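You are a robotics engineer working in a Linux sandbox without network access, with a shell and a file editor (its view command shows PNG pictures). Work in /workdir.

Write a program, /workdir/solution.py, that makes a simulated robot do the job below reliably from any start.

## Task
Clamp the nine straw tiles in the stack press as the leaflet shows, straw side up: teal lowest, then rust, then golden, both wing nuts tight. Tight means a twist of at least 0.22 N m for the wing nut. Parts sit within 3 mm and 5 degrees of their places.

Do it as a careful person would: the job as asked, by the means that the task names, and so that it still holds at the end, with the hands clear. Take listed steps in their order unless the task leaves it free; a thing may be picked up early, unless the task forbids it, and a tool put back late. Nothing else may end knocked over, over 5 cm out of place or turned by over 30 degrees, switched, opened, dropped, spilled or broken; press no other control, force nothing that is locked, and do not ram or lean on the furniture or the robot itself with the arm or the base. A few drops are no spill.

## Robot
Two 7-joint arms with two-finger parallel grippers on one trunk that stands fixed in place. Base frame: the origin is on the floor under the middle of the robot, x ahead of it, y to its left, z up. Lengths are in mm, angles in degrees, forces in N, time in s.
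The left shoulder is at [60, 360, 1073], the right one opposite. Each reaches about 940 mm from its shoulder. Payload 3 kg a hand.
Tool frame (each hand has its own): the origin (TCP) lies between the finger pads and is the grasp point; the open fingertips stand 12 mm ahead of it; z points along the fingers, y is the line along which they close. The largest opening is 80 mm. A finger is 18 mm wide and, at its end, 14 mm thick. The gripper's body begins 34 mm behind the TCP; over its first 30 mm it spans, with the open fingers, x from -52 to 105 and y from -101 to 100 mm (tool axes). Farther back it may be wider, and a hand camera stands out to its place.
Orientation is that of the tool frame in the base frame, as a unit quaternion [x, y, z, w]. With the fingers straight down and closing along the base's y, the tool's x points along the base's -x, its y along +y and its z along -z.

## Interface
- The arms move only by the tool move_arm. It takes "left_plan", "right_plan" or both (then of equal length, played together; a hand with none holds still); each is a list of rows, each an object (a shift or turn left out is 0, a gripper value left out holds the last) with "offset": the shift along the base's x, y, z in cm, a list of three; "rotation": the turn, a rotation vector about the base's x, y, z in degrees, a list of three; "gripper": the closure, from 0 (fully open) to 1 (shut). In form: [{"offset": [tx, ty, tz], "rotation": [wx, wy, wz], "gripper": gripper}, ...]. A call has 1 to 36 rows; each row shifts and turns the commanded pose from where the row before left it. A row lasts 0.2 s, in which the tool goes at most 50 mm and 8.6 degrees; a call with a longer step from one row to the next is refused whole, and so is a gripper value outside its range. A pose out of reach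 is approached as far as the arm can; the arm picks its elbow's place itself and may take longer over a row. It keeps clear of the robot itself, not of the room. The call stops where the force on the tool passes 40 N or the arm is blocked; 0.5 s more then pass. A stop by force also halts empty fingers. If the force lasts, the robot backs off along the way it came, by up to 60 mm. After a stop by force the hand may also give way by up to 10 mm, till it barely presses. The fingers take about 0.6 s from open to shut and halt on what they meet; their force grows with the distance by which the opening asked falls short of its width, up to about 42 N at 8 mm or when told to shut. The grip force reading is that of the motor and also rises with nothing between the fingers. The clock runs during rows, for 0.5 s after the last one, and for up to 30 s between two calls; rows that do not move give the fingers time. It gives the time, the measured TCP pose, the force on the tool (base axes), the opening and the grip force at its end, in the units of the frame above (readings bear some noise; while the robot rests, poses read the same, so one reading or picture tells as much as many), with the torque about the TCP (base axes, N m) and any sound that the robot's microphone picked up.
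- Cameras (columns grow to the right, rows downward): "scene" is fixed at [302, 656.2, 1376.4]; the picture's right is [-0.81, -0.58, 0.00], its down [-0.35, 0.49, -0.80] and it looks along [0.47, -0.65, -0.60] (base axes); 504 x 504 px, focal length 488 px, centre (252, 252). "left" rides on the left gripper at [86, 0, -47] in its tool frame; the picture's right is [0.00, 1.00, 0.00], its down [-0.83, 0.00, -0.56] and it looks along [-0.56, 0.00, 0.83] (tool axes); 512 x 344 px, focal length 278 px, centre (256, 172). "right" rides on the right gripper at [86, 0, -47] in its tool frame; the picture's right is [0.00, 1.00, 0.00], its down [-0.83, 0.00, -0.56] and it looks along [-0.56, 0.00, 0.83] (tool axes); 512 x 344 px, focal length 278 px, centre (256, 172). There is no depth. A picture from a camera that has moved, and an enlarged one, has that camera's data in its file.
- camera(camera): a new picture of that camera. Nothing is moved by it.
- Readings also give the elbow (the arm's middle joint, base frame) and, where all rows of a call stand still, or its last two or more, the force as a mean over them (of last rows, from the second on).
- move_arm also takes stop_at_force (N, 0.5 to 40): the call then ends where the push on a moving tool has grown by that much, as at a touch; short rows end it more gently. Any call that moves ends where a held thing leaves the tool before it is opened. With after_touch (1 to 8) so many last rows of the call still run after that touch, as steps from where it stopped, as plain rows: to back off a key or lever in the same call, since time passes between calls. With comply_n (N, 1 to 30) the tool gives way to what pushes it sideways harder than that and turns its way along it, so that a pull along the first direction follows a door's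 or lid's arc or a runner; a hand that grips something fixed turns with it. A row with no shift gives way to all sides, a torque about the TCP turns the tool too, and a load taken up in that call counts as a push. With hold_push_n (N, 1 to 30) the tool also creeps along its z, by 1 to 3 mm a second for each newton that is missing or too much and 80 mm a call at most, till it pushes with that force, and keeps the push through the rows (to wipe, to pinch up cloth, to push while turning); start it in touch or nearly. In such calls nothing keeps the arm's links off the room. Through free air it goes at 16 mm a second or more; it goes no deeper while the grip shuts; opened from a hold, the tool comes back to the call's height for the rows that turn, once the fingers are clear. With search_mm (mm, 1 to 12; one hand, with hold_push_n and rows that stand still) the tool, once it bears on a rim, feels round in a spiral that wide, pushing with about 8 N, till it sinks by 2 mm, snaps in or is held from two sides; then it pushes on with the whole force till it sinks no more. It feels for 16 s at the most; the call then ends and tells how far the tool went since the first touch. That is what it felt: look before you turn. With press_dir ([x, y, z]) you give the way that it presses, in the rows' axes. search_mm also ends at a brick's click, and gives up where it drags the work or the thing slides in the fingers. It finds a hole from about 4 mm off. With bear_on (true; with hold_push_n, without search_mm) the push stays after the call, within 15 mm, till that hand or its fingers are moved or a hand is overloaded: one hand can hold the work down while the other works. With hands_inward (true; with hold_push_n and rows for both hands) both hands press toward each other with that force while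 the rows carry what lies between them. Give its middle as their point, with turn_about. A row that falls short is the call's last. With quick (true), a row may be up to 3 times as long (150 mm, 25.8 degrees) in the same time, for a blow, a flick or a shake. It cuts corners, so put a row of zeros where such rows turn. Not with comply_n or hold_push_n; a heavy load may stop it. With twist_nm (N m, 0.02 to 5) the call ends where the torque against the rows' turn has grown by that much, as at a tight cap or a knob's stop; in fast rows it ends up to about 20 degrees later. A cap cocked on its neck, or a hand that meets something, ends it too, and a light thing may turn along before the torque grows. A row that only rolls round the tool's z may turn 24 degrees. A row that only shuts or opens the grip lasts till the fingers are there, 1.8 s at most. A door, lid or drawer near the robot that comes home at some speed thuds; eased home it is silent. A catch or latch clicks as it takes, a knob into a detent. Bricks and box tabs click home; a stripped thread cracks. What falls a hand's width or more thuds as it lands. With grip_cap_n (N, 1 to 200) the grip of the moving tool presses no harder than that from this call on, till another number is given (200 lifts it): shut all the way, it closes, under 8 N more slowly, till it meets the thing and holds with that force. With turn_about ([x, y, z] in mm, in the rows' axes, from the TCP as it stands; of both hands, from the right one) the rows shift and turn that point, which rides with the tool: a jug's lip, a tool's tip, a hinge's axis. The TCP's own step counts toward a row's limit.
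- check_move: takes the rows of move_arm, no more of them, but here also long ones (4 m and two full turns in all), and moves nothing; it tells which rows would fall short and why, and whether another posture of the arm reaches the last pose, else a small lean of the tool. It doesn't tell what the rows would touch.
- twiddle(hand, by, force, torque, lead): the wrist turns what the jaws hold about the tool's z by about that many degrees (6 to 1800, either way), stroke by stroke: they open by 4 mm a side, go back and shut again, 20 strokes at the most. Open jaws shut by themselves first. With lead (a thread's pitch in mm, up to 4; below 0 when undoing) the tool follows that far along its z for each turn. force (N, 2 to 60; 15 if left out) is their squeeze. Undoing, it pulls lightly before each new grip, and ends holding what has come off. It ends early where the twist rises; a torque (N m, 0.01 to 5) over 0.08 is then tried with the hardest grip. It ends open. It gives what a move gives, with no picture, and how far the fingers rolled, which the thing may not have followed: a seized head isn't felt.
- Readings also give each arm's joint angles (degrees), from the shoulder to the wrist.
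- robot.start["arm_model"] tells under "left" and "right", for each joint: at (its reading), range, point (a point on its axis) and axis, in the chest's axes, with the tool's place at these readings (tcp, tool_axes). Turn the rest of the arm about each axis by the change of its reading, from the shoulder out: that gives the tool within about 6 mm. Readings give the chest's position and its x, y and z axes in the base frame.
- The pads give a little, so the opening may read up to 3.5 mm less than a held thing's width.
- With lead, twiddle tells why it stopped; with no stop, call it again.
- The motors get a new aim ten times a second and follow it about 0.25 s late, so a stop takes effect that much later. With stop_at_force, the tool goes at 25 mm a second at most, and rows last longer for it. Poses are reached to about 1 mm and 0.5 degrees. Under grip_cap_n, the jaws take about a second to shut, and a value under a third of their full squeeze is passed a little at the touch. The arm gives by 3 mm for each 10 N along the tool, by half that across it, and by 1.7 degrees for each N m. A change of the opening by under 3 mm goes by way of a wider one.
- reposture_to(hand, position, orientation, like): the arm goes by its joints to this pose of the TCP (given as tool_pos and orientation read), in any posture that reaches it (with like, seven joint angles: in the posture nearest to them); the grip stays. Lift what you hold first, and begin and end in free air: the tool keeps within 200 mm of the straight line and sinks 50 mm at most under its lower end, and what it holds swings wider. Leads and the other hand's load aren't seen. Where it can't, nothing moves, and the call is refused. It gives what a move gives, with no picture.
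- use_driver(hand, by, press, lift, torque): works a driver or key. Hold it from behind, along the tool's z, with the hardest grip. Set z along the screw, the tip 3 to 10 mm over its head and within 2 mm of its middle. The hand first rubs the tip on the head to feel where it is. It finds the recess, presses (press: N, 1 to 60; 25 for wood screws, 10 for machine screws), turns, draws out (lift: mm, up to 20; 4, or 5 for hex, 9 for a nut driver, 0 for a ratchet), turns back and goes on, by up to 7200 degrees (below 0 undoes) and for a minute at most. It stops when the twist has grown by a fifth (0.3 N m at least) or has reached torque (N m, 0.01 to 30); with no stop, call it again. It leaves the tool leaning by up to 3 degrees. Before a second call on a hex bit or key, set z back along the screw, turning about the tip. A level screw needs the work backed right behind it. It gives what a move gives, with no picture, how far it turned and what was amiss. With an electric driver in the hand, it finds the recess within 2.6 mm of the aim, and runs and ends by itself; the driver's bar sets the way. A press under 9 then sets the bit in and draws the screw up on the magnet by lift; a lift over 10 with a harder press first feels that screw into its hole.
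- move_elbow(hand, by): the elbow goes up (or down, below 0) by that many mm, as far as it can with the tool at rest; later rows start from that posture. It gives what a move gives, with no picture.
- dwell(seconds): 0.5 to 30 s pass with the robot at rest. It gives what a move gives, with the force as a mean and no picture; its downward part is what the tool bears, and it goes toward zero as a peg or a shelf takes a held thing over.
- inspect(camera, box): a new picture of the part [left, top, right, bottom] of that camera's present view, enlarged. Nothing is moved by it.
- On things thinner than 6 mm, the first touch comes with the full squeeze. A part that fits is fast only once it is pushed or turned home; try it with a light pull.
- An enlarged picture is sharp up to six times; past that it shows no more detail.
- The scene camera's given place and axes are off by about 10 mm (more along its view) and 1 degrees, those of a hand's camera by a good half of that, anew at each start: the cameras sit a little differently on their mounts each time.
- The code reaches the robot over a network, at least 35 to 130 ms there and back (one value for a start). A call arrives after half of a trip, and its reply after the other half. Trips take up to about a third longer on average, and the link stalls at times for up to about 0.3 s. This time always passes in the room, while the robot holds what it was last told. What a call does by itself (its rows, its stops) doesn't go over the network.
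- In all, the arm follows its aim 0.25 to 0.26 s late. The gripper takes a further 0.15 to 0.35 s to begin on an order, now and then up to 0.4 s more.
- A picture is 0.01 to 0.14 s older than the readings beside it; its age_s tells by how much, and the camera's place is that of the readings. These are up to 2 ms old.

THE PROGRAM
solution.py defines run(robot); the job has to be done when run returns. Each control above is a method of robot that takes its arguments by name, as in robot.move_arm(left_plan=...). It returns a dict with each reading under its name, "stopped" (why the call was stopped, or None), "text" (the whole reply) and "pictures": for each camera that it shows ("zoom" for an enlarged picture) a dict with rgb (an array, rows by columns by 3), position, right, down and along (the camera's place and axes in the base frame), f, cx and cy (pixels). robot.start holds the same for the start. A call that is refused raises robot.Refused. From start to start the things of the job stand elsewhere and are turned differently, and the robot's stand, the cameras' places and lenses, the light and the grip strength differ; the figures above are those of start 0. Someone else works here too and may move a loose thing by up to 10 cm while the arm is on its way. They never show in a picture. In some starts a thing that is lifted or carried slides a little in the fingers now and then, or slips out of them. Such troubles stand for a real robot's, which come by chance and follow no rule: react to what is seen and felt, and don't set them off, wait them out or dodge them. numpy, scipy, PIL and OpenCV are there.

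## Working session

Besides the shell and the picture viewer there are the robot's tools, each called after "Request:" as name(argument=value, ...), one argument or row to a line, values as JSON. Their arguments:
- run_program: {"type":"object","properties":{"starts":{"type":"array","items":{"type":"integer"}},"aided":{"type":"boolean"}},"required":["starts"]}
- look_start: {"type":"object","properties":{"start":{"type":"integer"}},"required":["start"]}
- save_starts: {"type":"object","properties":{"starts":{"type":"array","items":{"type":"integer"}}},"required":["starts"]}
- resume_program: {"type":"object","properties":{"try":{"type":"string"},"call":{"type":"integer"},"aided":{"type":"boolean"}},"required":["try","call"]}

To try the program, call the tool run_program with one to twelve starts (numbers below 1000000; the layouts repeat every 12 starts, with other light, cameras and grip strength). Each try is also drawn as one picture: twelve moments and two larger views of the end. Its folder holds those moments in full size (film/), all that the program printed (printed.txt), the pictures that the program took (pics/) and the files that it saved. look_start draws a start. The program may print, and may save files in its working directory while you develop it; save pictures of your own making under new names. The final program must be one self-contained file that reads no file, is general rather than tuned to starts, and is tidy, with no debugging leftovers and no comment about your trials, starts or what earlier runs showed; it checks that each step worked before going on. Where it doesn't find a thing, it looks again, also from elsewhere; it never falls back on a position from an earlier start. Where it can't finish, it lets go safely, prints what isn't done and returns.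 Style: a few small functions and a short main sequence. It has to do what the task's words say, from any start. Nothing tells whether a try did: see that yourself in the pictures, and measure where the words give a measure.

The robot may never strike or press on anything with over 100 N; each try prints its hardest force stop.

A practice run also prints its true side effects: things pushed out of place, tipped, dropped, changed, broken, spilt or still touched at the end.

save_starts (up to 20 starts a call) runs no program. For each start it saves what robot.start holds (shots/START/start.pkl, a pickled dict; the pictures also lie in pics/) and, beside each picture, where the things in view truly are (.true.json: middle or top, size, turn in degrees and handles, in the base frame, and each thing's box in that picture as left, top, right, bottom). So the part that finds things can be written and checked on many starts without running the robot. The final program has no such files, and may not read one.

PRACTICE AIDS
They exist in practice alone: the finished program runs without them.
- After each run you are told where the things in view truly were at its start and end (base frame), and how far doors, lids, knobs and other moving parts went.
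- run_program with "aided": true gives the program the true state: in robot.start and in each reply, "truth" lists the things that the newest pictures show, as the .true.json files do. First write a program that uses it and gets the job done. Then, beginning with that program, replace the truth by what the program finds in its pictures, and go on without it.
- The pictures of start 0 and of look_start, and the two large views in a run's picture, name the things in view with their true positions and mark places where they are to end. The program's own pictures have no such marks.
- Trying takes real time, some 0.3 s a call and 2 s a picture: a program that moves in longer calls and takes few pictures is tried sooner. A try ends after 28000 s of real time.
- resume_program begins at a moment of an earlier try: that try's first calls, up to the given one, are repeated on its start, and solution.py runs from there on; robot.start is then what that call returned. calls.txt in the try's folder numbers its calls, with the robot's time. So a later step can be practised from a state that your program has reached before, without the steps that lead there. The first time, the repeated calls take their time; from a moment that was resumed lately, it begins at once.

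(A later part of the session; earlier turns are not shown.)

Request:
run_program(
  starts=[0,3,4,8,11,120,121,125],
  aided=false,
)

```text
start 0: the program ran to its end; ended at 1721 s after 684 calls; force stops 0; side effects: stack rust1 is still touched; picture: runs/019_start0/film.png
truly, at the start (base frame, mm): iron press base middle [776.0, -7.0, 795.0], turned -92.0 degrees; teal straw tile middle [756.0, -310.0, 745.0], turned -94.0 degrees; teal straw tile middle [618.0, -102.0, 745.0], turned -59.0 degrees; teal straw tile middle [880.0, -401.0, 745.0], turned -113.0 degrees; beaded caul middle [589.0, 235.0, 747.0], turned -92.0 degrees; rust straw tile middle [663.0, -387.0, 745.0], turned -67.0 degrees; rust straw tile middle [662.0, -229.0, 745.0], turned -114.0 degrees; rust straw tile middle [875.0, -321.0, 745.0], turned -51.0 degrees; beaded caul middle [731.0, 317.0, 747.0], turned -97.0 degrees; golden straw tile middle [846.0, -239.0, 745.0], turned -94.0 degrees; golden straw tile middle [748.0, -222.0, 745.0], turned -117.0 degrees; golden straw tile middle [749.0, -404.0, 745.0], turned -103.0 degrees; dark pressure bar middle [833.0, 302.0, 749.0], turned -91.0 degrees; thick washer middle [609.0, 70.0, 744.0], turned -81.0 degrees; thick washer middle [655.0, 54.0, 744.0], turned -91.0 degrees; wing nut middle [627.0, 3.0, 751.0], turned -104.0 degrees
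truly, at the end (base frame, mm): iron press base middle [776.0, -7.0, 795.0], turned -92.0 degrees; teal straw tile middle [779.0, 52.0, 767.0], turned -2.0 degrees; teal straw tile middle [776.0, -8.0, 767.0], turned -2.0 degrees; teal straw tile middle [775.0, -68.0, 767.0], turned 178.0 degrees; beaded caul middle [777.0, -7.0, 779.0], turned -92.0 degrees; rust straw tile middle [777.0, 52.0, 829.0], turned -93.0 degrees; rust straw tile middle [777.0, -8.0, 789.0], turned 177.0 degrees; rust straw tile middle [875.0, -321.0, 745.0], turned -51.0 degrees; beaded caul middle [731.0, 317.0, 747.0], turned -97.0 degrees; golden straw tile middle [846.0, -239.0, 745.0], turned -94.0 degrees; golden straw tile middle [748.0, -222.0, 745.0], turned -117.0 degrees; golden straw tile middle [749.0, -404.0, 745.0], turned -103.0 degrees; dark pressure bar middle [833.0, 302.0, 749.0], turned -91.0 degrees; thick washer middle [609.0, 70.0, 744.0], turned -81.0 degrees; thick washer middle [655.0, 54.0, 744.0], turned -91.0 degrees; wing nut middle [627.0, 3.0, 751.0], turned -104.0 degrees
 569.7 TROUBLE the rust tile does not go down
 767.5 TROUBLE the rust tile does not go down
 947.5 TROUBLE the rust tile does not go down
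1125.8 TROUBLE the rust tile does not go down
1305.1 TROUBLE the rust tile does not go down
1490.9 TROUBLE the rust tile does not go down
1721.3 GAVE UP
1721.3 elbow -518.1

start 3: the program ran to its end; ended at 4279 s after 1769 calls; force stops 0; side effects: none; picture: runs/019_start3/film.png
truly, at the start (base frame, mm): iron press base middle [778.0, -40.0, 795.0], turned -100.0 degrees; teal straw tile middle [735.0, -310.0, 745.0], turned -87.0 degrees; teal straw tile middle [624.0, -233.0, 745.0], turned -78.0 degrees; teal straw tile middle [884.0, -395.0, 745.0], turned -102.0 degrees; beaded caul middle [625.0, 301.0, 747.0], turned -74.0 degrees; rust straw tile middle [593.0, -389.0, 745.0], turned -74.0 degrees; rust straw tile middle [737.0, -231.0, 745.0], turned -115.0 degrees; rust straw tile middle [883.0, -299.0, 745.0], turned -64.0 degrees; beaded caul middle [736.0, 273.0, 747.0], turned -92.0 degrees; golden straw tile middle [834.0, -225.0, 745.0], turned -96.0 degrees; golden straw tile middle [663.0, -315.0, 745.0], turned -88.0 degrees; golden straw tile middle [741.0, -434.0, 745.0], turned -70.0 degrees; dark pressure bar middle [866.0, 321.0, 749.0], turned -96.0 degrees; thick washer middle [615.0, 115.0, 744.0], turned -91.0 degrees; thick washer middle [629.0, 67.0, 744.0], turned -89.0 degrees; wing nut middle [665.0, -23.0, 751.0], turned -75.0 degrees
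truly, at the end (base frame, mm): iron press base middle [777.0, -39.0, 795.0], turned -100.0 degrees; teal straw tile middle [767.0, -99.0, 767.0], turned -10.0 degrees; teal straw tile middle [777.0, -40.0, 767.0], turned -100.0 degrees; teal straw tile middle [788.0, 21.0, 767.0], turned -10.0 degrees; beaded caul middle [778.0, -40.0, 779.0], turned -100.0 degrees; rust straw tile middle [778.0, -41.0, 788.0], turned -10.0 degrees; rust straw tile middle [768.0, -100.0, 788.0], turned -100.0 degrees; rust straw tile middle [788.0, 20.0, 788.0], turned -9.0 degrees; beaded caul middle [778.0, -38.0, 801.0], turned -100.0 degrees; golden straw tile middle [788.0, 21.0, 810.0], turned -100.0 degrees; golden straw tile middle [778.0, -38.0, 810.0], turned -100.0 degrees; golden straw tile middle [767.0, -97.0, 810.0], turned -100.0 degrees; dark pressure bar middle [778.0, -39.0, 824.0], turned 80.0 degrees; thick washer middle [796.0, 69.0, 837.0], turned -94.0 degrees; thick washer middle [759.0, -147.0, 837.0], turned -130.0 degrees; wing nut middle [758.0, -147.0, 852.0], turned 50.0 degrees
 500.6 TROUBLE the rust tile does not go down
 769.3 TROUBLE the rust tile does not go down
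 958.6 TROUBLE the rust tile does not go down
1242.3 TROUBLE the rust tile does not go down
1427.7 TROUBLE the rust tile does not go down
1747.0 TROUBLE the golden tile does not go down
4278.8 elbow -443.2

start 4: the program ran to its end; ended at 4497 s after 1757 calls; force stops 0; side effects: none; picture: runs/019_start4/film.png
truly, at the start (base frame, mm): iron press base middle [794.0, -28.0, 795.0], turned -73.0 degrees; teal straw tile middle [738.0, -324.0, 745.0], turned -86.0 degrees; teal straw tile middle [614.0, -174.0, 745.0], turned -111.0 degrees; teal straw tile middle [832.0, -387.0, 745.0], turned -99.0 degrees; beaded caul middle [639.0, 323.0, 747.0], turned -83.0 degrees; rust straw tile middle [589.0, -288.0, 745.0], turned -83.0 degrees; rust straw tile middle [757.0, -224.0, 745.0], turned -75.0 degrees; rust straw tile middle [817.0, -314.0, 745.0], turned -67.0 degrees; beaded caul middle [783.0, 298.0, 747.0], turned -116.0 degrees; golden straw tile middle [869.0, -217.0, 745.0], turned -107.0 degrees; golden straw tile middle [681.0, -256.0, 745.0], turned -98.0 degrees; golden straw tile middle [762.0, -413.0, 745.0], turned -92.0 degrees; dark pressure bar middle [939.0, 297.0, 749.0], turned -76.0 degrees; thick washer middle [659.0, 89.0, 744.0], turned -80.0 degrees; thick washer middle [619.0, 0.0, 744.0], turned -124.0 degrees; wing nut middle [679.0, -40.0, 751.0], turned -81.0 degrees
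truly, at the end (base frame, mm): iron press base middle [793.0, -29.0, 795.0], turned -73.0 degrees; teal straw tile middle [776.0, 29.0, 767.0], turned 17.0 degrees; teal straw tile middle [794.0, -29.0, 767.0], turned -73.0 degrees; teal straw tile middle [811.0, -86.0, 767.0], turned -163.0 degrees; beaded caul middle [794.0, -29.0, 779.0], turned -74.0 degrees; rust straw tile middle [794.0, -30.0, 788.0], turned -74.0 degrees; rust straw tile middle [777.0, 28.0, 789.0], turned -163.0 degrees; beaded caul middle [793.0, -29.0, 800.0], turned -73.0 degrees; golden straw tile middle [775.0, 27.0, 810.0], turned -163.0 degrees; dark pressure bar middle [793.0, -29.0, 824.0], turned -73.0 degrees; thick washer middle [825.0, -134.0, 837.0], turned -66.0 degrees; thick washer middle [762.0, 76.0, 837.0], turned -96.0 degrees; wing nut middle [825.0, -134.0, 852.0], turned 64.0 degrees; wing nut middle [761.0, 77.0, 852.0], turned 145.0 degrees; crank wheel middle [670.0, 560.0, 760.0], turned -90.0 degrees
 396.6 TROUBLE the teal tile does not go down
 812.9 TROUBLE the rust tile does not go down
1182.7 TROUBLE the rust tile does not go down
1359.0 TROUBLE the rust tile does not go down
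1532.2 TROUBLE the rust tile does not go down
2049.5 TROUBLE the golden tile does not go down
4496.7 elbow -458.9

start 8: the program ran to its end; ended at 803 s after 284 calls; force stops 0; side effects: none; picture: runs/019_start8/film.png
truly, at the start (base frame, mm): iron press base middle [776.0, -37.0, 795.0], turned -101.0 degrees; teal straw tile middle [738.0, -313.0, 745.0], turned -90.0 degrees; teal straw tile middle [610.0, -206.0, 745.0], turned -92.0 degrees; teal straw tile middle [927.0, -352.0, 745.0], turned -47.0 degrees; beaded caul middle [615.0, 319.0, 747.0], turned -82.0 degrees; rust straw tile middle [587.0, -401.0, 745.0], turned -93.0 degrees; rust straw tile middle [752.0, -220.0, 745.0], turned -93.0 degrees; rust straw tile middle [909.0, -232.0, 745.0], turned -68.0 degrees; beaded caul middle [722.0, 335.0, 747.0], turned -95.0 degrees; golden straw tile middle [831.0, -228.0, 745.0], turned -76.0 degrees; golden straw tile middle [621.0, -326.0, 745.0], turned -76.0 degrees; golden straw tile middle [795.0, -427.0, 745.0], turned -56.0 degrees; dark pressure bar middle [843.0, 263.0, 749.0], turned -90.0 degrees; thick washer middle [690.0, 144.0, 744.0], turned -64.0 degrees; thick washer middle [650.0, -63.0, 744.0], turned -106.0 degrees; wing nut middle [620.0, 24.0, 751.0], turned -106.0 degrees
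truly, at the end (base frame, mm): iron press base middle [776.0, -37.0, 795.0], turned -101.0 degrees; teal straw tile middle [786.0, 21.0, 767.0], turned -101.0 degrees; teal straw tile middle [775.0, -38.0, 767.0], turned -101.0 degrees; teal straw tile middle [816.0, -200.0, 753.0], turned -80.0 degrees; beaded caul middle [615.0, 319.0, 747.0], turned -82.0 degrees; rust straw tile middle [587.0, -401.0, 745.0], turned -93.0 degrees; rust straw tile middle [752.0, -220.0, 745.0], turned -93.0 degrees; rust straw tile middle [909.0, -232.0, 745.0], turned -68.0 degrees; beaded caul middle [722.0, 335.0, 747.0], turned -95.0 degrees; golden straw tile middle [831.0, -228.0, 745.0], turned -76.0 degrees; golden straw tile middle [621.0, -326.0, 745.0], turned -76.0 degrees; golden straw tile middle [795.0, -427.0, 745.0], turned -56.0 degrees; dark pressure bar middle [843.0, 263.0, 749.0], turned -90.0 degrees; thick washer middle [690.0, 144.0, 744.0], turned -64.0 degrees; thick washer middle [650.0, -63.0, 744.0], turned -106.0 degrees; wing nut middle [620.0, 24.0, 751.0], turned -106.0 degrees
 289.4 TROUBLE the right hand did not get where it should (stopped in row 14 (right hand): the held thing left the tool; the commanded pose is now the measured one)
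 355.4 TROUBLE no teal tile was found
 426.8 TROUBLE no teal tile was found
 496.1 TROUBLE no teal tile was found
 567.9 TROUBLE no teal tile was found
 647.5 TROUBLE no teal tile was found
 803.1 GAVE UP
 803.1 elbow -455.3

start 11: the program ran to its end; ended at 2134 s after 841 calls; force stops 0; side effects: stack rust3 is still touched; picture: runs/019_start11/film.png
truly, at the start (base frame, mm): iron press base middle [769.0, 4.0, 795.0], turned -82.0 degrees; teal straw tile middle [761.0, -324.0, 745.0], turned -89.0 degrees; teal straw tile middle [665.0, -232.0, 745.0], turned -115.0 degrees; teal straw tile middle [910.0, -281.0, 745.0], turned -83.0 degrees; beaded caul middle [609.0, 313.0, 747.0], turned -88.0 degrees; rust straw tile middle [644.0, -420.0, 745.0], turned -76.0 degrees; rust straw tile middle [750.0, -239.0, 745.0], turned -63.0 degrees; rust straw tile middle [923.0, -199.0, 745.0], turned -54.0 degrees; beaded caul middle [740.0, 327.0, 747.0], turned -83.0 degrees; golden straw tile middle [834.0, -228.0, 745.0], turned -105.0 degrees; golden straw tile middle [624.0, -335.0, 745.0], turned -85.0 degrees; golden straw tile middle [838.0, -427.0, 745.0], turned -69.0 degrees; dark pressure bar middle [831.0, 345.0, 749.0], turned -88.0 degrees; thick washer middle [670.0, 122.0, 744.0], turned -71.0 degrees; thick washer middle [631.0, -52.0, 744.0], turned -98.0 degrees; wing nut middle [621.0, 2.0, 751.0], turned -91.0 degrees
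truly, at the end (base frame, mm): iron press base middle [769.0, 4.0, 795.0], turned -82.0 degrees; beaded caul middle [609.0, 313.0, 747.0], turned -88.0 degrees; rust straw tile middle [769.0, 4.0, 791.0], turned 8.0 degrees; rust straw tile middle [760.0, 63.0, 793.0], turned 8.0 degrees; rust straw tile middle [779.0, -56.0, 790.0], turned 8.0 degrees; beaded caul middle [770.0, 4.0, 782.0], turned -82.0 degrees; golden straw tile middle [624.0, -335.0, 745.0], turned -85.0 degrees; dark pressure bar middle [831.0, 345.0, 749.0], turned -88.0 degrees; thick washer middle [670.0, 122.0, 744.0], turned -71.0 degrees; thick washer middle [631.0, -52.0, 744.0], turned -98.0 degrees; wing nut middle [621.0, 2.0, 751.0], turned -91.0 degrees; wing nut middle [593.0, -78.0, 751.0], turned -90.0 degrees; stack press leaflet middle [1011.0, 117.0, 873.0], turned -97.0 degrees; crank wheel middle [670.0, 560.0, 760.0], turned -90.0 degrees
 305.9 TROUBLE the left hand did not get where it should (stopped in row 8 (left hand): the held thing left the tool; the commanded pose is now the measured one)
 428.4 TROUBLE the right hand did not get where it should (stopped in row 12 (right hand): the held thing left the tool; the commanded pose is now the measured one)
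 863.1 TROUBLE the right hand did not get where it should (stopped in row 8 (right hand): the held thing left the tool; the commanded pose is now the measured one)
1026.9 TROUBLE the rust tile does not go down
1213.3 TROUBLE the rust tile does not go down
1400.4 TROUBLE the rust tile does not go down
2133.6 GAVE UP
2133.6 elbow -421.8

start 120: the program ran to its end; ended at 688 s after 260 calls; force stops 1, the hardest at 40 N; side effects: stack nut2 is still touched; picture: runs/019_start120/film.png
truly, at the start (base frame, mm): iron press base middle [776.0, -7.0, 795.0], turned -92.0 degrees; teal straw tile middle [756.0, -310.0, 745.0], turned -94.0 degrees; teal straw tile middle [618.0, -102.0, 745.0], turned -59.0 degrees; teal straw tile middle [880.0, -401.0, 745.0], turned -113.0 degrees; beaded caul middle [589.0, 235.0, 747.0], turned -92.0 degrees; rust straw tile middle [663.0, -387.0, 745.0], turned -67.0 degrees; rust straw tile middle [662.0, -229.0, 745.0], turned -114.0 degrees; rust straw tile middle [875.0, -321.0, 745.0], turned -51.0 degrees; beaded caul middle [731.0, 317.0, 747.0], turned -97.0 degrees; golden straw tile middle [846.0, -239.0, 745.0], turned -94.0 degrees; golden straw tile middle [748.0, -222.0, 745.0], turned -117.0 degrees; golden straw tile middle [749.0, -404.0, 745.0], turned -103.0 degrees; dark pressure bar middle [833.0, 302.0, 749.0], turned -91.0 degrees; thick washer middle [609.0, 70.0, 744.0], turned -81.0 degrees; thick washer middle [655.0, 54.0, 744.0], turned -91.0 degrees; wing nut middle [627.0, 3.0, 751.0], turned -104.0 degrees
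truly, at the end (base frame, mm): iron press base middle [776.0, -7.0, 795.0], turned -92.0 degrees; teal straw tile middle [756.0, -310.0, 745.0], turned -94.0 degrees; teal straw tile middle [618.0, -102.0, 745.0], turned -59.0 degrees; teal straw tile middle [880.0, -401.0, 745.0], turned -113.0 degrees; beaded caul middle [589.0, 235.0, 747.0], turned -92.0 degrees; rust straw tile middle [663.0, -387.0, 745.0], turned -67.0 degrees; rust straw tile middle [662.0, -229.0, 745.0], turned -114.0 degrees; rust straw tile middle [875.0, -321.0, 745.0], turned -51.0 degrees; beaded caul middle [731.0, 317.0, 747.0], turned -97.0 degrees; golden straw tile middle [846.0, -239.0, 745.0], turned -94.0 degrees; golden straw tile middle [748.0, -222.0, 745.0], turned -117.0 degrees; golden straw tile middle [749.0, -404.0, 745.0], turned -103.0 degrees; dark pressure bar middle [833.0, 302.0, 749.0], turned -91.0 degrees; thick washer middle [609.0, 70.0, 744.0], turned -81.0 degrees; thick washer middle [655.0, 55.0, 744.0], turned -90.0 degrees; wing nut middle [662.0, 23.0, 749.0], turned -21.0 degrees
 275.9 TROUBLE the toppled wing nut is not where it was
 386.9 TROUBLE no toppled wing nut was found
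 601.1 TROUBLE no toppled wing nut was found
 678.4 TROUBLE the left hand did not get where it should (None)
 679.9 TROUBLE the left hand did not get where it should (None)
 681.4 TROUBLE the left hand did not get where it should (None)
 687.5 GAVE UP
 687.5 elbow -504.2

start 121: the program ran to its end; ended at 584 s after 219 calls; force stops 0; side effects: stack nut1 is still touched; picture: runs/019_start121/film.png
truly, at the start (base frame, mm): iron press base middle [773.0, -2.0, 795.0], turned -83.0 degrees; teal straw tile middle [761.0, -302.0, 745.0], turned -77.0 degrees; teal straw tile middle [618.0, -214.0, 745.0], turned -95.0 degrees; teal straw tile middle [900.0, -414.0, 745.0], turned -87.0 degrees; beaded caul middle [651.0, 263.0, 747.0], turned -86.0 degrees; rust straw tile middle [654.0, -428.0, 745.0], turned -87.0 degrees; rust straw tile middle [712.0, -196.0, 745.0], turned -94.0 degrees; rust straw tile middle [836.0, -323.0, 745.0], turned -87.0 degrees; beaded caul middle [747.0, 292.0, 747.0], turned -83.0 degrees; golden straw tile middle [791.0, -204.0, 745.0], turned -78.0 degrees; golden straw tile middle [634.0, -316.0, 745.0], turned -112.0 degrees; golden straw tile middle [755.0, -401.0, 745.0], turned -93.0 degrees; dark pressure bar middle [895.0, 285.0, 749.0], turned -76.0 degrees; thick washer middle [593.0, 59.0, 744.0], turned -97.0 degrees; thick washer middle [676.0, -45.0, 744.0], turned -84.0 degrees; wing nut middle [629.0, -16.0, 751.0], turned -79.0 degrees
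truly, at the end (base frame, mm): iron press base middle [773.0, -2.0, 795.0], turned -83.0 degrees; teal straw tile middle [761.0, -302.0, 745.0], turned -77.0 degrees; teal straw tile middle [618.0, -214.0, 745.0], turned -95.0 degrees; teal straw tile middle [900.0, -414.0, 745.0], turned -87.0 degrees; beaded caul middle [651.0, 263.0, 747.0], turned -86.0 degrees; rust straw tile middle [712.0, -196.0, 745.0], turned -94.0 degrees; rust straw tile middle [836.0, -323.0, 745.0], turned -87.0 degrees; beaded caul middle [747.0, 292.0, 747.0], turned -83.0 degrees; golden straw tile middle [791.0, -204.0, 745.0], turned -78.0 degrees; golden straw tile middle [755.0, -401.0, 745.0], turned -93.0 degrees; dark pressure bar middle [895.0, 285.0, 749.0], turned -76.0 degrees; thick washer middle [593.0, 59.0, 744.0], turned -97.0 degrees; thick washer middle [676.0, -45.0, 744.0], turned -84.0 degrees; wing nut middle [630.0, -89.0, 792.0], turned 95.0 degrees; wing nut middle [654.0, -150.0, 751.0], turned -70.0 degrees; stack press leaflet middle [984.0, -99.0, 873.0], turned -90.0 degrees
 243.3 TROUBLE the toppled wing nut has slipped out
 288.9 TROUBLE the toppled wing nut is not where it was
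 453.9 TROUBLE the toppled wing nut has slipped out
 583.9 TROUBLE there is no room for the wing nut
 583.9 TROUBLE there is no room for the wing nut
 583.9 TROUBLE there is no room for the wing nut
 583.9 GAVE UP
 583.9 elbow -361.2

start 125: the program ran to its end; ended at 725 s after 261 calls; force stops 0; side effects: none; picture: runs/019_start125/film.png
truly, at the start (base frame, mm): iron press base middle [781.0, -14.0, 795.0], turned -98.0 degrees; teal straw tile middle [767.0, -322.0, 745.0], turned -85.0 degrees; teal straw tile middle [597.0, -134.0, 745.0], turned -89.0 degrees; teal straw tile middle [941.0, -378.0, 745.0], turned -100.0 degrees; beaded caul middle [658.0, 316.0, 747.0], turned -82.0 degrees; rust straw tile middle [679.0, -401.0, 745.0], turned -66.0 degrees; rust straw tile middle [734.0, -214.0, 745.0], turned -92.0 degrees; rust straw tile middle [841.0, -352.0, 745.0], turned -98.0 degrees; beaded caul middle [755.0, 270.0, 747.0], turned -93.0 degrees; golden straw tile middle [809.0, -202.0, 745.0], turned -100.0 degrees; golden straw tile middle [646.0, -310.0, 745.0], turned -107.0 degrees; golden straw tile middle [759.0, -437.0, 745.0], turned -86.0 degrees; dark pressure bar middle [839.0, 290.0, 749.0], turned -91.0 degrees; thick washer middle [643.0, 126.0, 744.0], turned -57.0 degrees; thick washer middle [627.0, 68.0, 744.0], turned -118.0 degrees; wing nut middle [676.0, -14.0, 751.0], turned -97.0 degrees
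truly, at the end (base frame, mm): iron press base middle [781.0, -14.0, 795.0], turned -98.0 degrees; teal straw tile middle [767.0, -322.0, 745.0], turned -85.0 degrees; teal straw tile middle [597.0, -134.0, 745.0], turned -89.0 degrees; teal straw tile middle [941.0, -378.0, 745.0], turned -100.0 degrees; beaded caul middle [658.0, 316.0, 747.0], turned -82.0 degrees; rust straw tile middle [679.0, -401.0, 745.0], turned -66.0 degrees; rust straw tile middle [734.0, -214.0, 745.0], turned -92.0 degrees; rust straw tile middle [841.0, -352.0, 745.0], turned -98.0 degrees; beaded caul middle [755.0, 270.0, 747.0], turned -93.0 degrees; golden straw tile middle [809.0, -202.0, 745.0], turned -100.0 degrees; golden straw tile middle [646.0, -310.0, 745.0], turned -107.0 degrees; golden straw tile middle [759.0, -437.0, 745.0], turned -86.0 degrees; dark pressure bar middle [839.0, 290.0, 749.0], turned -91.0 degrees; thick washer middle [643.0, 126.0, 744.0], turned -57.0 degrees; thick washer middle [566.0, 26.0, 744.0], turned -120.0 degrees; wing nut middle [648.0, 1.0, 749.0], turned -121.0 degrees
 285.8 TROUBLE no toppled wing nut was found
 366.3 TROUBLE the toppled wing nut is not where it was
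 454.2 TROUBLE the toppled wing nut is not where it was
 494.7 TROUBLE the toppled wing nut is not where it was
 533.5 TROUBLE the toppled wing nut is not where it was
 562.7 TROUBLE the toppled wing nut is not where it was
 724.7 GAVE UP
 724.7 elbow -375.2
```

```bash
cd /workdir/runs && for s in 0 3 4 11; do echo == $s; grep -E "STEP|walled|short|TROUBLE" 019_start$s/dev.txt | awk '{printf "%s ", ($2=="walled")? substr($3,1,1) : ($2=="STEP"? "\n" $1 " STEP " $3 " " $4 " " : ($2=="short"? "[" $(NF-1) "]" : "TR"))}' | cut -c1-330; echo; done
```

```text
== 0

107.4 STEP 22 0  TR TR TR T TR TR TR T [-0.1] 
171.3 STEP 22 60  TR TR TR T TR TR TR T [-0.3] 
226.8 STEP 22 -60  TR TR TR T TR TR TR T [2.0] 
284.4 STEP 32 0  [0.3] 
335.0 STEP 44 0  TR TR TR T TR TR TR F TR TR TR T TR TR TR T [-0.6] 
410.5 STEP 44 60  TR TR TR F TR TR TR F TR TR TR F [-1.6] TR TR TR F TR TR TR F TR TR TR F [-1.4] TR TR TR F TR TR TR F TR TR TR F [-0.2] TR 
599.7 STEP 44 60  TR TR TR F TR TR TR F TR TR TR F [0.9] TR TR TR F TR TR TR F TR TR TR F [-0.0] TR TR TR F TR TR TR F TR TR TR F [-0.5] TR 
789.9 STEP 44 60  TR TR TR F TR TR TR F TR TR TR F [0.2] TR TR TR F TR TR TR F TR TR TR F [0.2] TR TR TR F TR TR TR F TR TR TR F [0.8] TR 
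968.7 STEP 44 60  TR TR TR F TR TR TR F TR TR TR F [0.3] TR TR TR F TR TR TR F TR TR TR F [0.6] TR TR TR F TR TR TR F TR TR TR F [-0.3] TR 
1148.9 STEP 44 60  TR TR TR F TR TR TR F TR TR TR F [0.5] TR TR TR F TR TR TR F TR TR TR F [0.1] TR TR TR F TR TR TR F TR TR TR F [0.3] TR 
1327.8 STEP 44 60  TR TR TR F TR TR TR F TR TR TR F [0.7] TR TR TR F TR TR TR F TR TR TR F [0.5] TR TR TR F TR TR TR F TR TR TR F [2.7] TR 
1513.3 STEP 44 60  TR TR TR F TR TR TR F TR TR TR F [0.3] TR TR TR F TR TR TR F TR TR TR F [0.5] TR TR TR F TR TR TR F TR TR TR F [0.6] TR 
1694.4 STEP 44 60  TR 

== 3

108.5 STEP 22 0  TR TR TR T TR TR TR T [-0.3] 
167.4 STEP 22 60  TR TR TR T TR TR TR T [-0.7] 
225.7 STEP 22 -60  TR TR TR T TR TR TR T [-0.0] 
281.0 STEP 32 0  [1.2] 
337.8 STEP 44 0  TR TR TR F TR TR TR F TR TR TR F [-0.3] TR TR TR F TR TR TR F TR TR TR F [0.2] TR TR TR F TR TR TR F TR TR TR F [0.5] TR 
528.2 STEP 44 0  TR TR TR F TR TR TR T TR TR TR T [0.2] 
606.1 STEP 44 60  TR TR TR T TR TR TR F TR TR TR F TR TR TR F [-0.9] TR TR TR F TR TR TR F TR TR TR F [-1.0] TR TR TR F TR TR TR F TR TR TR F [-0.9] TR 
790.6 STEP 44 60  TR TR TR F TR TR TR F TR TR TR F [-0.9] TR TR TR F TR TR TR F TR TR TR F [-0.8] TR TR TR T TR TR TR F TR TR TR F TR TR TR F [-0.7] TR 
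979.5 STEP 44 60  TR TR TR F TR TR TR F TR TR TR F [-0.7] TR TR TR T TR TR TR T [-0.6] 
1082.0 STEP 44 -60  TR TR TR F TR TR TR F TR TR TR F [-0.0] TR TR TR F TR TR TR F TR TR TR F [0.0] TR TR TR F TR TR TR F TR TR TR F [-0.3] TR 
1266.0 STEP 44 -60  TR TR TR F TR TR TR F TR TR TR F [0.3] TR TR TR F TR TR TR F TR TR TR F [0.1] TR TR TR F TR TR TR F TR TR TR F [0.1] TR 
1450.5 STEP 44 -60  TR TR TR T TR TR TR F TR TR TR T TR TR TR T [0.3] 
1526.4 STEP 54 0  [0.3] 
1586.4 STEP 66 0  TR TR TR F TR TR TR F TR TR TR F [-1.6] TR TR TR F TR TR TR F TR TR TR F [-0.2] TR TR TR F TR TR TR F TR TR TR F [0.1] TR 
1776.2 STEP 66 0  TR TR TR F TR TR TR F TR TR TR F [-0.2] TR TR TR F TR TR TR F TR TR TR F [-0.1] TR TR TR F TR TR TR F TR TR TR T TR TR TR T [-0.0] 
1950.6 STEP 66 60  TR TR TR F TR TR TR F TR TR TR F [-0.3] TR TR TR F TR TR TR F TR TR TR F [-0.5] TR TR TR F TR TR TR F TR TR TR F [-0.4] TR 
2135.9 STEP 66 60  TR TR TR T TR TR TR F TR TR TR T TR TR TR T [0.0] 
2219.9 STEP 66 -60  TR TR TR F TR TR TR F TR TR TR F [-1.0] TR TR TR F TR TR TR F TR TR TR F [-0.5] TR TR TR F TR TR TR F TR TR TR F [-0.2] TR 
2399.5 STEP 66 -60  TR TR TR F TR TR TR F TR TR TR F [0.4] TR TR TR F TR TR TR F TR TR TR F [-0.0] TR TR TR F TR TR TR F TR TR TR F [0.0] TR 
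2582.0 STEP 66 -60  TR TR TR F TR TR TR F TR TR TR F [-0.7] TR TR TR F TR TR TR F TR TR TR F [-1.1] TR TR TR F TR TR TR T TR TR TR F TR TR TR F [-0.7] TR 
2770.7 STEP 66 -60  TR TR TR F TR TR TR F TR TR TR F [0.1] TR TR TR F TR TR TR F TR TR TR F [-0.5] TR TR TR F TR TR TR F TR TR TR F [-0.5] TR 
2955.6 STEP 66 -60  TR TR TR F TR TR TR F TR TR TR F [-0.1] TR TR TR F TR TR TR T TR TR TR F TR TR TR F [0.4] TR TR TR F TR TR TR F TR TR TR F [0.5] TR 
3145.2 STEP 66 -60  TR TR TR F TR TR TR F TR TR TR F [-0.1] TR TR TR T TR TR TR F TR TR TR T TR TR TR T [0.1] 
3267.1 STEP 76 0  [-0.4] 
3367.6 STEP 94 110  [-0.1] 
3405.5 STEP 94 -110  [-0.0] [0.1] [0.5] 

== 4

107.1 STEP 22 0  TR TR TR T TR TR TR F TR TR TR T TR TR TR F TR TR TR T TR TR TR F [-0.8] TR TR TR T TR TR TR F TR TR TR T TR TR TR T [-0.4] 
244.1 STEP 22 60  TR TR TR F TR TR TR F TR TR TR F [-0.5] TR TR TR F TR TR TR F TR TR TR F [-1.0] TR TR TR F TR TR TR F TR TR TR F [-0.7] TR 
417.6 STEP 22 60  TR TR TR T TR TR TR T [-0.3] 
473.8 STEP 22 -60  TR TR TR F TR TR TR F TR TR TR T TR TR TR T [-0.1] 
550.0 STEP 32 0  [1.2] 
603.9 STEP 44 0  TR TR TR T TR TR TR F TR TR TR T TR TR TR F TR TR TR T TR TR TR F [-0.4] TR TR TR F TR TR TR T TR TR TR F TR TR TR T TR TR TR F [-0.0] TR TR TR T TR TR TR F TR TR TR T TR TR TR F TR TR TR T TR TR TR F [-0.7] TR 
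831.6 STEP 44 0  TR TR TR T TR TR TR F TR TR TR T TR TR TR F TR TR TR T TR TR TR T [0.2] 
927.5 STEP 44 60  TR TR TR T TR TR TR F TR TR TR T TR TR TR F TR TR TR T TR TR TR T [0.9] 
1020.1 STEP 44 -60  TR TR TR F TR TR TR F TR TR TR F [0.1] TR TR TR F TR TR TR F TR TR TR F [0.3] TR TR TR F TR TR TR F TR TR TR F [0.0] TR 
1204.3 STEP 44 -60  TR TR TR F TR TR TR F TR TR TR F [-0.6] TR TR TR F TR TR TR F TR TR TR F [-0.8] TR TR TR F TR TR TR F TR TR TR F [-0.3] TR 
1380.4 STEP 44 -60  TR TR TR F TR TR TR F TR TR TR F [-1.0] TR TR TR F TR TR TR F TR TR TR F [-0.8] TR TR TR F TR TR TR F TR TR TR F [-0.2] TR 
1553.7 STEP 44 -60  TR TR TR F TR TR TR F TR TR TR F [-0.1] TR TR TR F TR TR TR F TR TR TR F [0.1] TR TR TR F TR TR TR F TR TR TR T TR TR TR T [-0.0] 
1719.1 STEP 54 0  [0.1] 
1772.3 STEP 66 0  TR TR TR T TR TR TR F TR TR TR T TR TR TR F TR TR TR T TR TR TR F [-0.0] TR TR TR T TR TR TR F TR TR TR T TR TR TR T [0.4] 
1901.7 STEP 66 60  TR TR TR F TR TR TR F TR TR TR F [-1.5] TR TR TR F TR TR TR F TR TR TR F [-1.7] TR TR TR F TR TR TR F TR TR TR F [-0.1] TR 
2070.6 STEP 66 60  TR TR TR F TR TR TR T TR TR TR F TR TR TR T TR TR TR T [1.0] 
2162.7 STEP 66 -60  TR TR TR F TR TR TR F TR TR TR F [-0.1] TR TR TR F TR TR TR F TR TR TR F [-0.2] TR TR TR F TR TR TR F TR TR TR F [0.2] TR 
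2391.3 STEP 66 -60  TR TR TR F TR TR TR F TR TR TR F [-0.1] TR TR TR F TR TR TR F TR TR TR F [-0.5] TR TR TR F TR TR TR F TR TR TR F [0.2] TR 
2572.0 STEP 66 -60  TR 
2597.5 STEP 66 -60  TR TR TR F TR TR TR F TR TR TR F [0.2] TR TR TR F TR TR TR F TR TR TR F [0.0] TR TR TR F TR TR TR F TR TR TR F [0.6] TR 
2769.8 STEP 66 -60  TR TR TR F TR TR TR F TR TR TR F [0.6] TR TR TR F TR TR TR F TR TR TR F [0.5] TR TR TR F TR TR TR F TR TR TR F [-0.5] TR 
2943.7 STEP 66 -60  TR TR TR F TR TR TR F TR TR TR F [-0.8] TR TR TR F TR TR TR F TR TR TR F [-0.8] TR TR TR F TR TR TR F TR TR TR F [-0.4] TR 
3118.8 STEP 66 -60  TR TR TR F TR TR TR F TR TR TR F [-0.7] TR TR TR F TR TR TR F TR TR TR F [-0.3] TR TR TR F TR TR TR F TR TR TR F [-0.8] TR 
3300.0 STEP 66 -60  TR TR TR F TR TR TR F TR TR TR F [0.1] TR TR TR F TR TR TR F TR TR TR F [0.6] TR TR TR F TR TR TR T TR TR TR T [0.6] 
3453.3 STEP 76 0  [1.1] 
3579.9 STEP 94 110  [1.2] 
3617.8 STEP 94 -110  [0.4] [1.6] [-1.1] 

== 11

111.0 STEP 22 0  TR TR TR T TR TR TR T [-1.3] 
172.2 STEP 22 60  TR TR TR T TR TR TR T [-0.4] 
228.5 STEP 22 -60  TR TR TR T TR TR TR T [-0.6] 
278.1 STEP 32 0  TR 
315.3 STEP 32 0  [1.5] 
395.6 STEP 44 0  TR 
437.3 STEP 44 0  TR TR TR T TR TR TR F TR TR TR T TR TR TR F TR TR TR T TR TR TR F [-1.2] TR TR TR F TR TR TR T TR TR TR F TR TR TR T TR TR TR T [-1.3] 
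588.0 STEP 44 60  TR TR TR F TR TR TR F TR TR TR F [0.9] TR TR TR F TR TR TR F TR TR TR F [1.1] TR TR TR F TR TR TR F TR TR TR T TR TR TR T [1.0] 
766.0 STEP 44 -60  TR 
873.0 STEP 44 -60  TR TR TR F TR TR TR F TR TR TR F [0.8] TR TR TR F TR TR TR F TR TR TR F [0.8] TR TR TR F TR TR TR F TR TR TR F [0.1] TR 
1048.4 STEP 44 -60  TR TR TR F TR TR TR F TR TR TR F [2.2] TR TR TR F TR TR TR F TR TR TR F [2.1] TR TR TR F TR TR TR F TR TR TR F [1.2] TR 
1234.7 STEP 44 -60  TR TR TR F TR TR TR F TR TR TR F [1.8] TR TR TR F TR TR TR F TR TR TR F [0.9] TR TR TR F TR TR TR F TR TR TR F [0.7] TR 
1423.2 STEP 44 -60  TR TR TR F TR TR TR F TR TR TR F [1.5] TR TR TR F TR TR TR F TR TR TR F [1.4] TR TR TR F TR TR TR F TR TR TR F [1.5] TR 
1604.0 STEP 44 -60  TR TR TR F TR TR TR F TR TR TR F [2.0] TR TR TR F TR TR TR F TR TR TR F [1.8] TR TR TR F TR TR TR F TR TR TR F [0.9] TR 
1791.1 STEP 44 -60  TR TR TR F TR TR TR F TR TR TR F [1.5] TR TR TR F TR TR TR F TR TR TR F [1.2] TR TR TR F TR TR TR F TR TR TR F [1.6] TR 
1976.4 STEP 44 -60  TR TR TR F TR TR TR F TR TR TR F [1.0] TR TR TR F TR TR TR F TR TR TR F [0.7] TR TR TR F TR TR TR F TR TR TR F [0.6] TR 
```

```bash
cd /workdir/runs && grep -E "round|^ *[0-9.]+ [lr] [0-9]+:|SOUND|SLOW|early" 019_start3/dev.txt 019_start4/dev.txt | cut -d: -f2- | cut -c1-220 | head -70
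```

```text
3402.0 SLOW 28 feel_in.bear_down
3441.9 SLOW 15 feel_in.bear_down
3514.7 SLOW 18 turn.roll
3533.9 SLOW 18 turn.roll
3553.1 SLOW 17 turn.roll
3572.1 SLOW 16 turn.roll
3590.3 SLOW 18 turn.roll
3608.5 SLOW 19 turn.roll
3625.8 SLOW 20 turn.roll
3642.9 SLOW 19 turn.roll
3720.6 SLOW 19 feel_in.bear_down
3751.0 SLOW 23 turn.roll
3770.2 SLOW 20 turn.roll
3788.4 SLOW 19 turn.roll
3805.3 SLOW 23 turn.roll
3824.7 SLOW 19 turn.roll
3842.7 SLOW 24 turn.roll
3860.0 SLOW 21 turn.roll
3878.0 SLOW 21 turn.roll
3905.0 SLOW 27 turn.roll
3905.0 round 0 left False yaw -90 level 101.8 Mz 0.03 w 16.2
3929.6 round 0 right True yaw 88 level 102.2 Mz 0.03 w 15.7
3959.2 SLOW 15 turn.roll
3959.2 round 1 left True yaw 4 level 101.5 Mz 0.02 w 16.2
3982.0 round 1 right True yaw 87 level 102.2 Mz -0.05 w 15.8
4063.2 l 2:0.09 16:0.05 30:0.04 44:0.03 58:0.06 72:0.04 86:0.10 100:0.06 104:0.28 w 16.3
4119.2 r 2:0.13 10:0.14 18:0.17 26:0.16 34:0.17 42:0.17 48:0.21 w 16.3
4145.8 l 1:0.34 4:0.18 5:0.31 7:0.35 9:0.52 w 17.0
4209.5 r 2:0.19 12:0.17 22:0.25 32:0.16 42:0.20 52:0.29 62:0.27 66:0.37 w 16.7
4232.9 l 1:0.68 w 17.3
4268.7 r 2:0.31 6:0.29 9:0.31 13:0.29 18:0.33 19:0.41 w 16.7
3614.4 SLOW 30 feel_in.bear_down
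3724.2 SLOW 19 turn.roll
3742.9 SLOW 18 turn.roll
3762.3 SLOW 19 turn.roll
3781.4 SLOW 17 turn.roll
3799.4 SLOW 18 turn.roll
3816.7 SLOW 19 turn.roll
3835.4 SLOW 21 turn.roll
3854.2 SLOW 19 turn.roll
3947.3 SLOW 22 turn.roll
3964.9 SLOW 22 turn.roll
3983.6 SLOW 21 turn.roll
4001.0 SLOW 20 turn.roll
4019.8 SLOW 19 turn.roll
4038.9 SLOW 25 turn.roll
4057.0 SLOW 22 turn.roll
4075.8 SLOW 22 turn.roll
4113.0 SLOW 51 turn.roll
4113.0 round 0 left False yaw -90 level 101.7 Mz 0.01 w 15.9
4140.6 round 0 right True yaw 68 level 101.2 Mz -0.03 w 16.0
4176.6 SLOW 38 turn.roll
4176.6 round 1 left False yaw -90 level 101.1 Mz 0.05 w 15.9
4200.2 round 1 right True yaw 68 level 101.2 Mz -0.11 w 15.8
4222.7 round 2 left True yaw 89 level 101.1 Mz 0.03 w 16.1
4243.8 round 2 right True yaw 67 level 101.2 Mz -0.11 w 15.8
4314.4 l 2:0.12 14:-0.02 26:0.08 38:0.12 50:0.02 62:0.14 74:0.11 81:0.22 w 15.9
4346.7 r 2:0.07 6:0.17 10:0.18 14:0.15 18:0.22 w 16.0
4370.1 l 1:0.39 w 16.0
4436.7 r 2:0.12 12:0.19 22:0.19 32:0.24 42:0.28 51:0.24 62:0.29 72:0.24 74:0.44 w 16.6
4460.5 l 1:0.48 w 16.2
4486.7 r 2:0.32 4:0.25 6:0.31 8:0.43 w 16.8
```

```bash
cd /workdir/runs && awk '$1>410 && $1<480' 019_start0/dev.txt | grep -E "walled|seat|short" | sed -E "s/\{'hold.*\} //; s/ q \[.*//" | cut -c1-170 | head -40; echo; awk '$1>171 && $1<227' 019_start0/dev.txt | grep -E "walled|seat|short" | sed -E "s/\{'hold.*\} //; s/ q \[.*//" | cut -c1-170 | head -40
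```

```text
 451.6 r seat.bear_down 30 [779.4  47.2 801.9  87.5  25.2   0.1] w 47.1 F [ 0.8 -0.2  3. ] M [0.02, 0.01, 0.04]
 454.0 r walled_in.bear_down 9 [778.7  46.9 801.7  87.7  25.3   0.1] w 47.1 F [2.7 6.  3.8] M [0.06, -0.01, 0.06]
 456.4 r walled_in.bear_down 9 [779.8  50.2 801.8  87.5  25.2   0.1] w 47.1 F [-0.9 -1.8  4.2] M [0.01, 0.03, -0.01]
 457.6 r walled_in.bear_down 3 [779.   48.5 801.7  87.5  25.2   0. ] w 47.1 F [0.2 1.4 4. ] M [0.01, 0.0, -0.01]
 457.6 walled False
 464.1 r seat.bear_down 30 [779.7  47.5 801.6  87.5  25.2   0.1] w 47.1 F [ 0.5 -0.8  3.5] M [-0.01, 0.03, 0.04]
 466.5 r walled_in.bear_down 9 [779.   46.8 801.8  87.7  25.2   0.1] w 47.1 F [3.  5.8 3. ] M [0.06, 0.0, 0.05]
 468.9 r walled_in.bear_down 9 [779.9  50.3 801.5  87.5  25.1   0. ] w 47.1 F [-0.6 -2.   4.6] M [0.02, 0.05, 0.03]
 470.1 r walled_in.bear_down 3 [779.1  48.9 801.7  87.5  25.2  -0.1] w 47.1 F [0.5 1.  4. ] M [0.0, 0.06, 0.03]
 470.1 walled False
 476.7 r seat.bear_down 30 [779.9  47.6 801.6  87.5  25.1   0. ] w 47.1 F [-0.1 -0.9  3.2] M [-0.01, 0.01, -0.02]
 479.1 r walled_in.bear_down 9 [779.2  47.  801.8  87.7  25.2  -0. ] w 47.1 F [0.6 3.7 3.5] M [0.03, 0.04, 0.04]

 211.1 r seat.bear_down 30 [778.4  42.9 780.4  87.7  25.2  -0. ] w 47.2 F [ 0.9 -0.4  3.8] M [-0.05, -0.07, 0.02]
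 213.5 r walled_in.bear_down 9 [777.7  41.9 780.3  87.6  25.5   0.1] w 47.2 F [1.7 5.  4. ] M [0.03, -0.08, -0.1]
 215.9 r walled_in.bear_down 9 [778.6  43.5 780.2  87.5  25.   -0.1] w 47.2 F [-2.5 -7.1  3.8] M [-0.06, -0.07, -0.01]
 217.0 r walled_in.bear_down 3 [778.6  43.4 780.2  87.5  25.1   0. ] w 47.2 F [-1.4 -4.9  3.6] M [-0.09, -0.04, -0.06]
 217.0 walled True
 219.4 r walled_in.bear_down 9 [779.4  43.5 780.7  87.3  24.8  -0.6] w 47.2 F [-12.   -8.7   4.2] M [-0.07, 0.08, -0.03]
 221.8 r walled_in.bear_down 9 [777.5  43.8 780.5  87.5  25.    0.3] w 47.2 F [ 9.  -0.4  1.7] M [-0.05, -0.14, 0.04]
 223.0 r walled_in.bear_down 3 [777.6  43.9 780.4  87.6  24.9   0.2] w 47.2 F [ 4.3 -2.6  4.5] M [-0.04, -0.03, 0.03]
 223.0 walled True
 223.0 short teal tile -0.3 True
```

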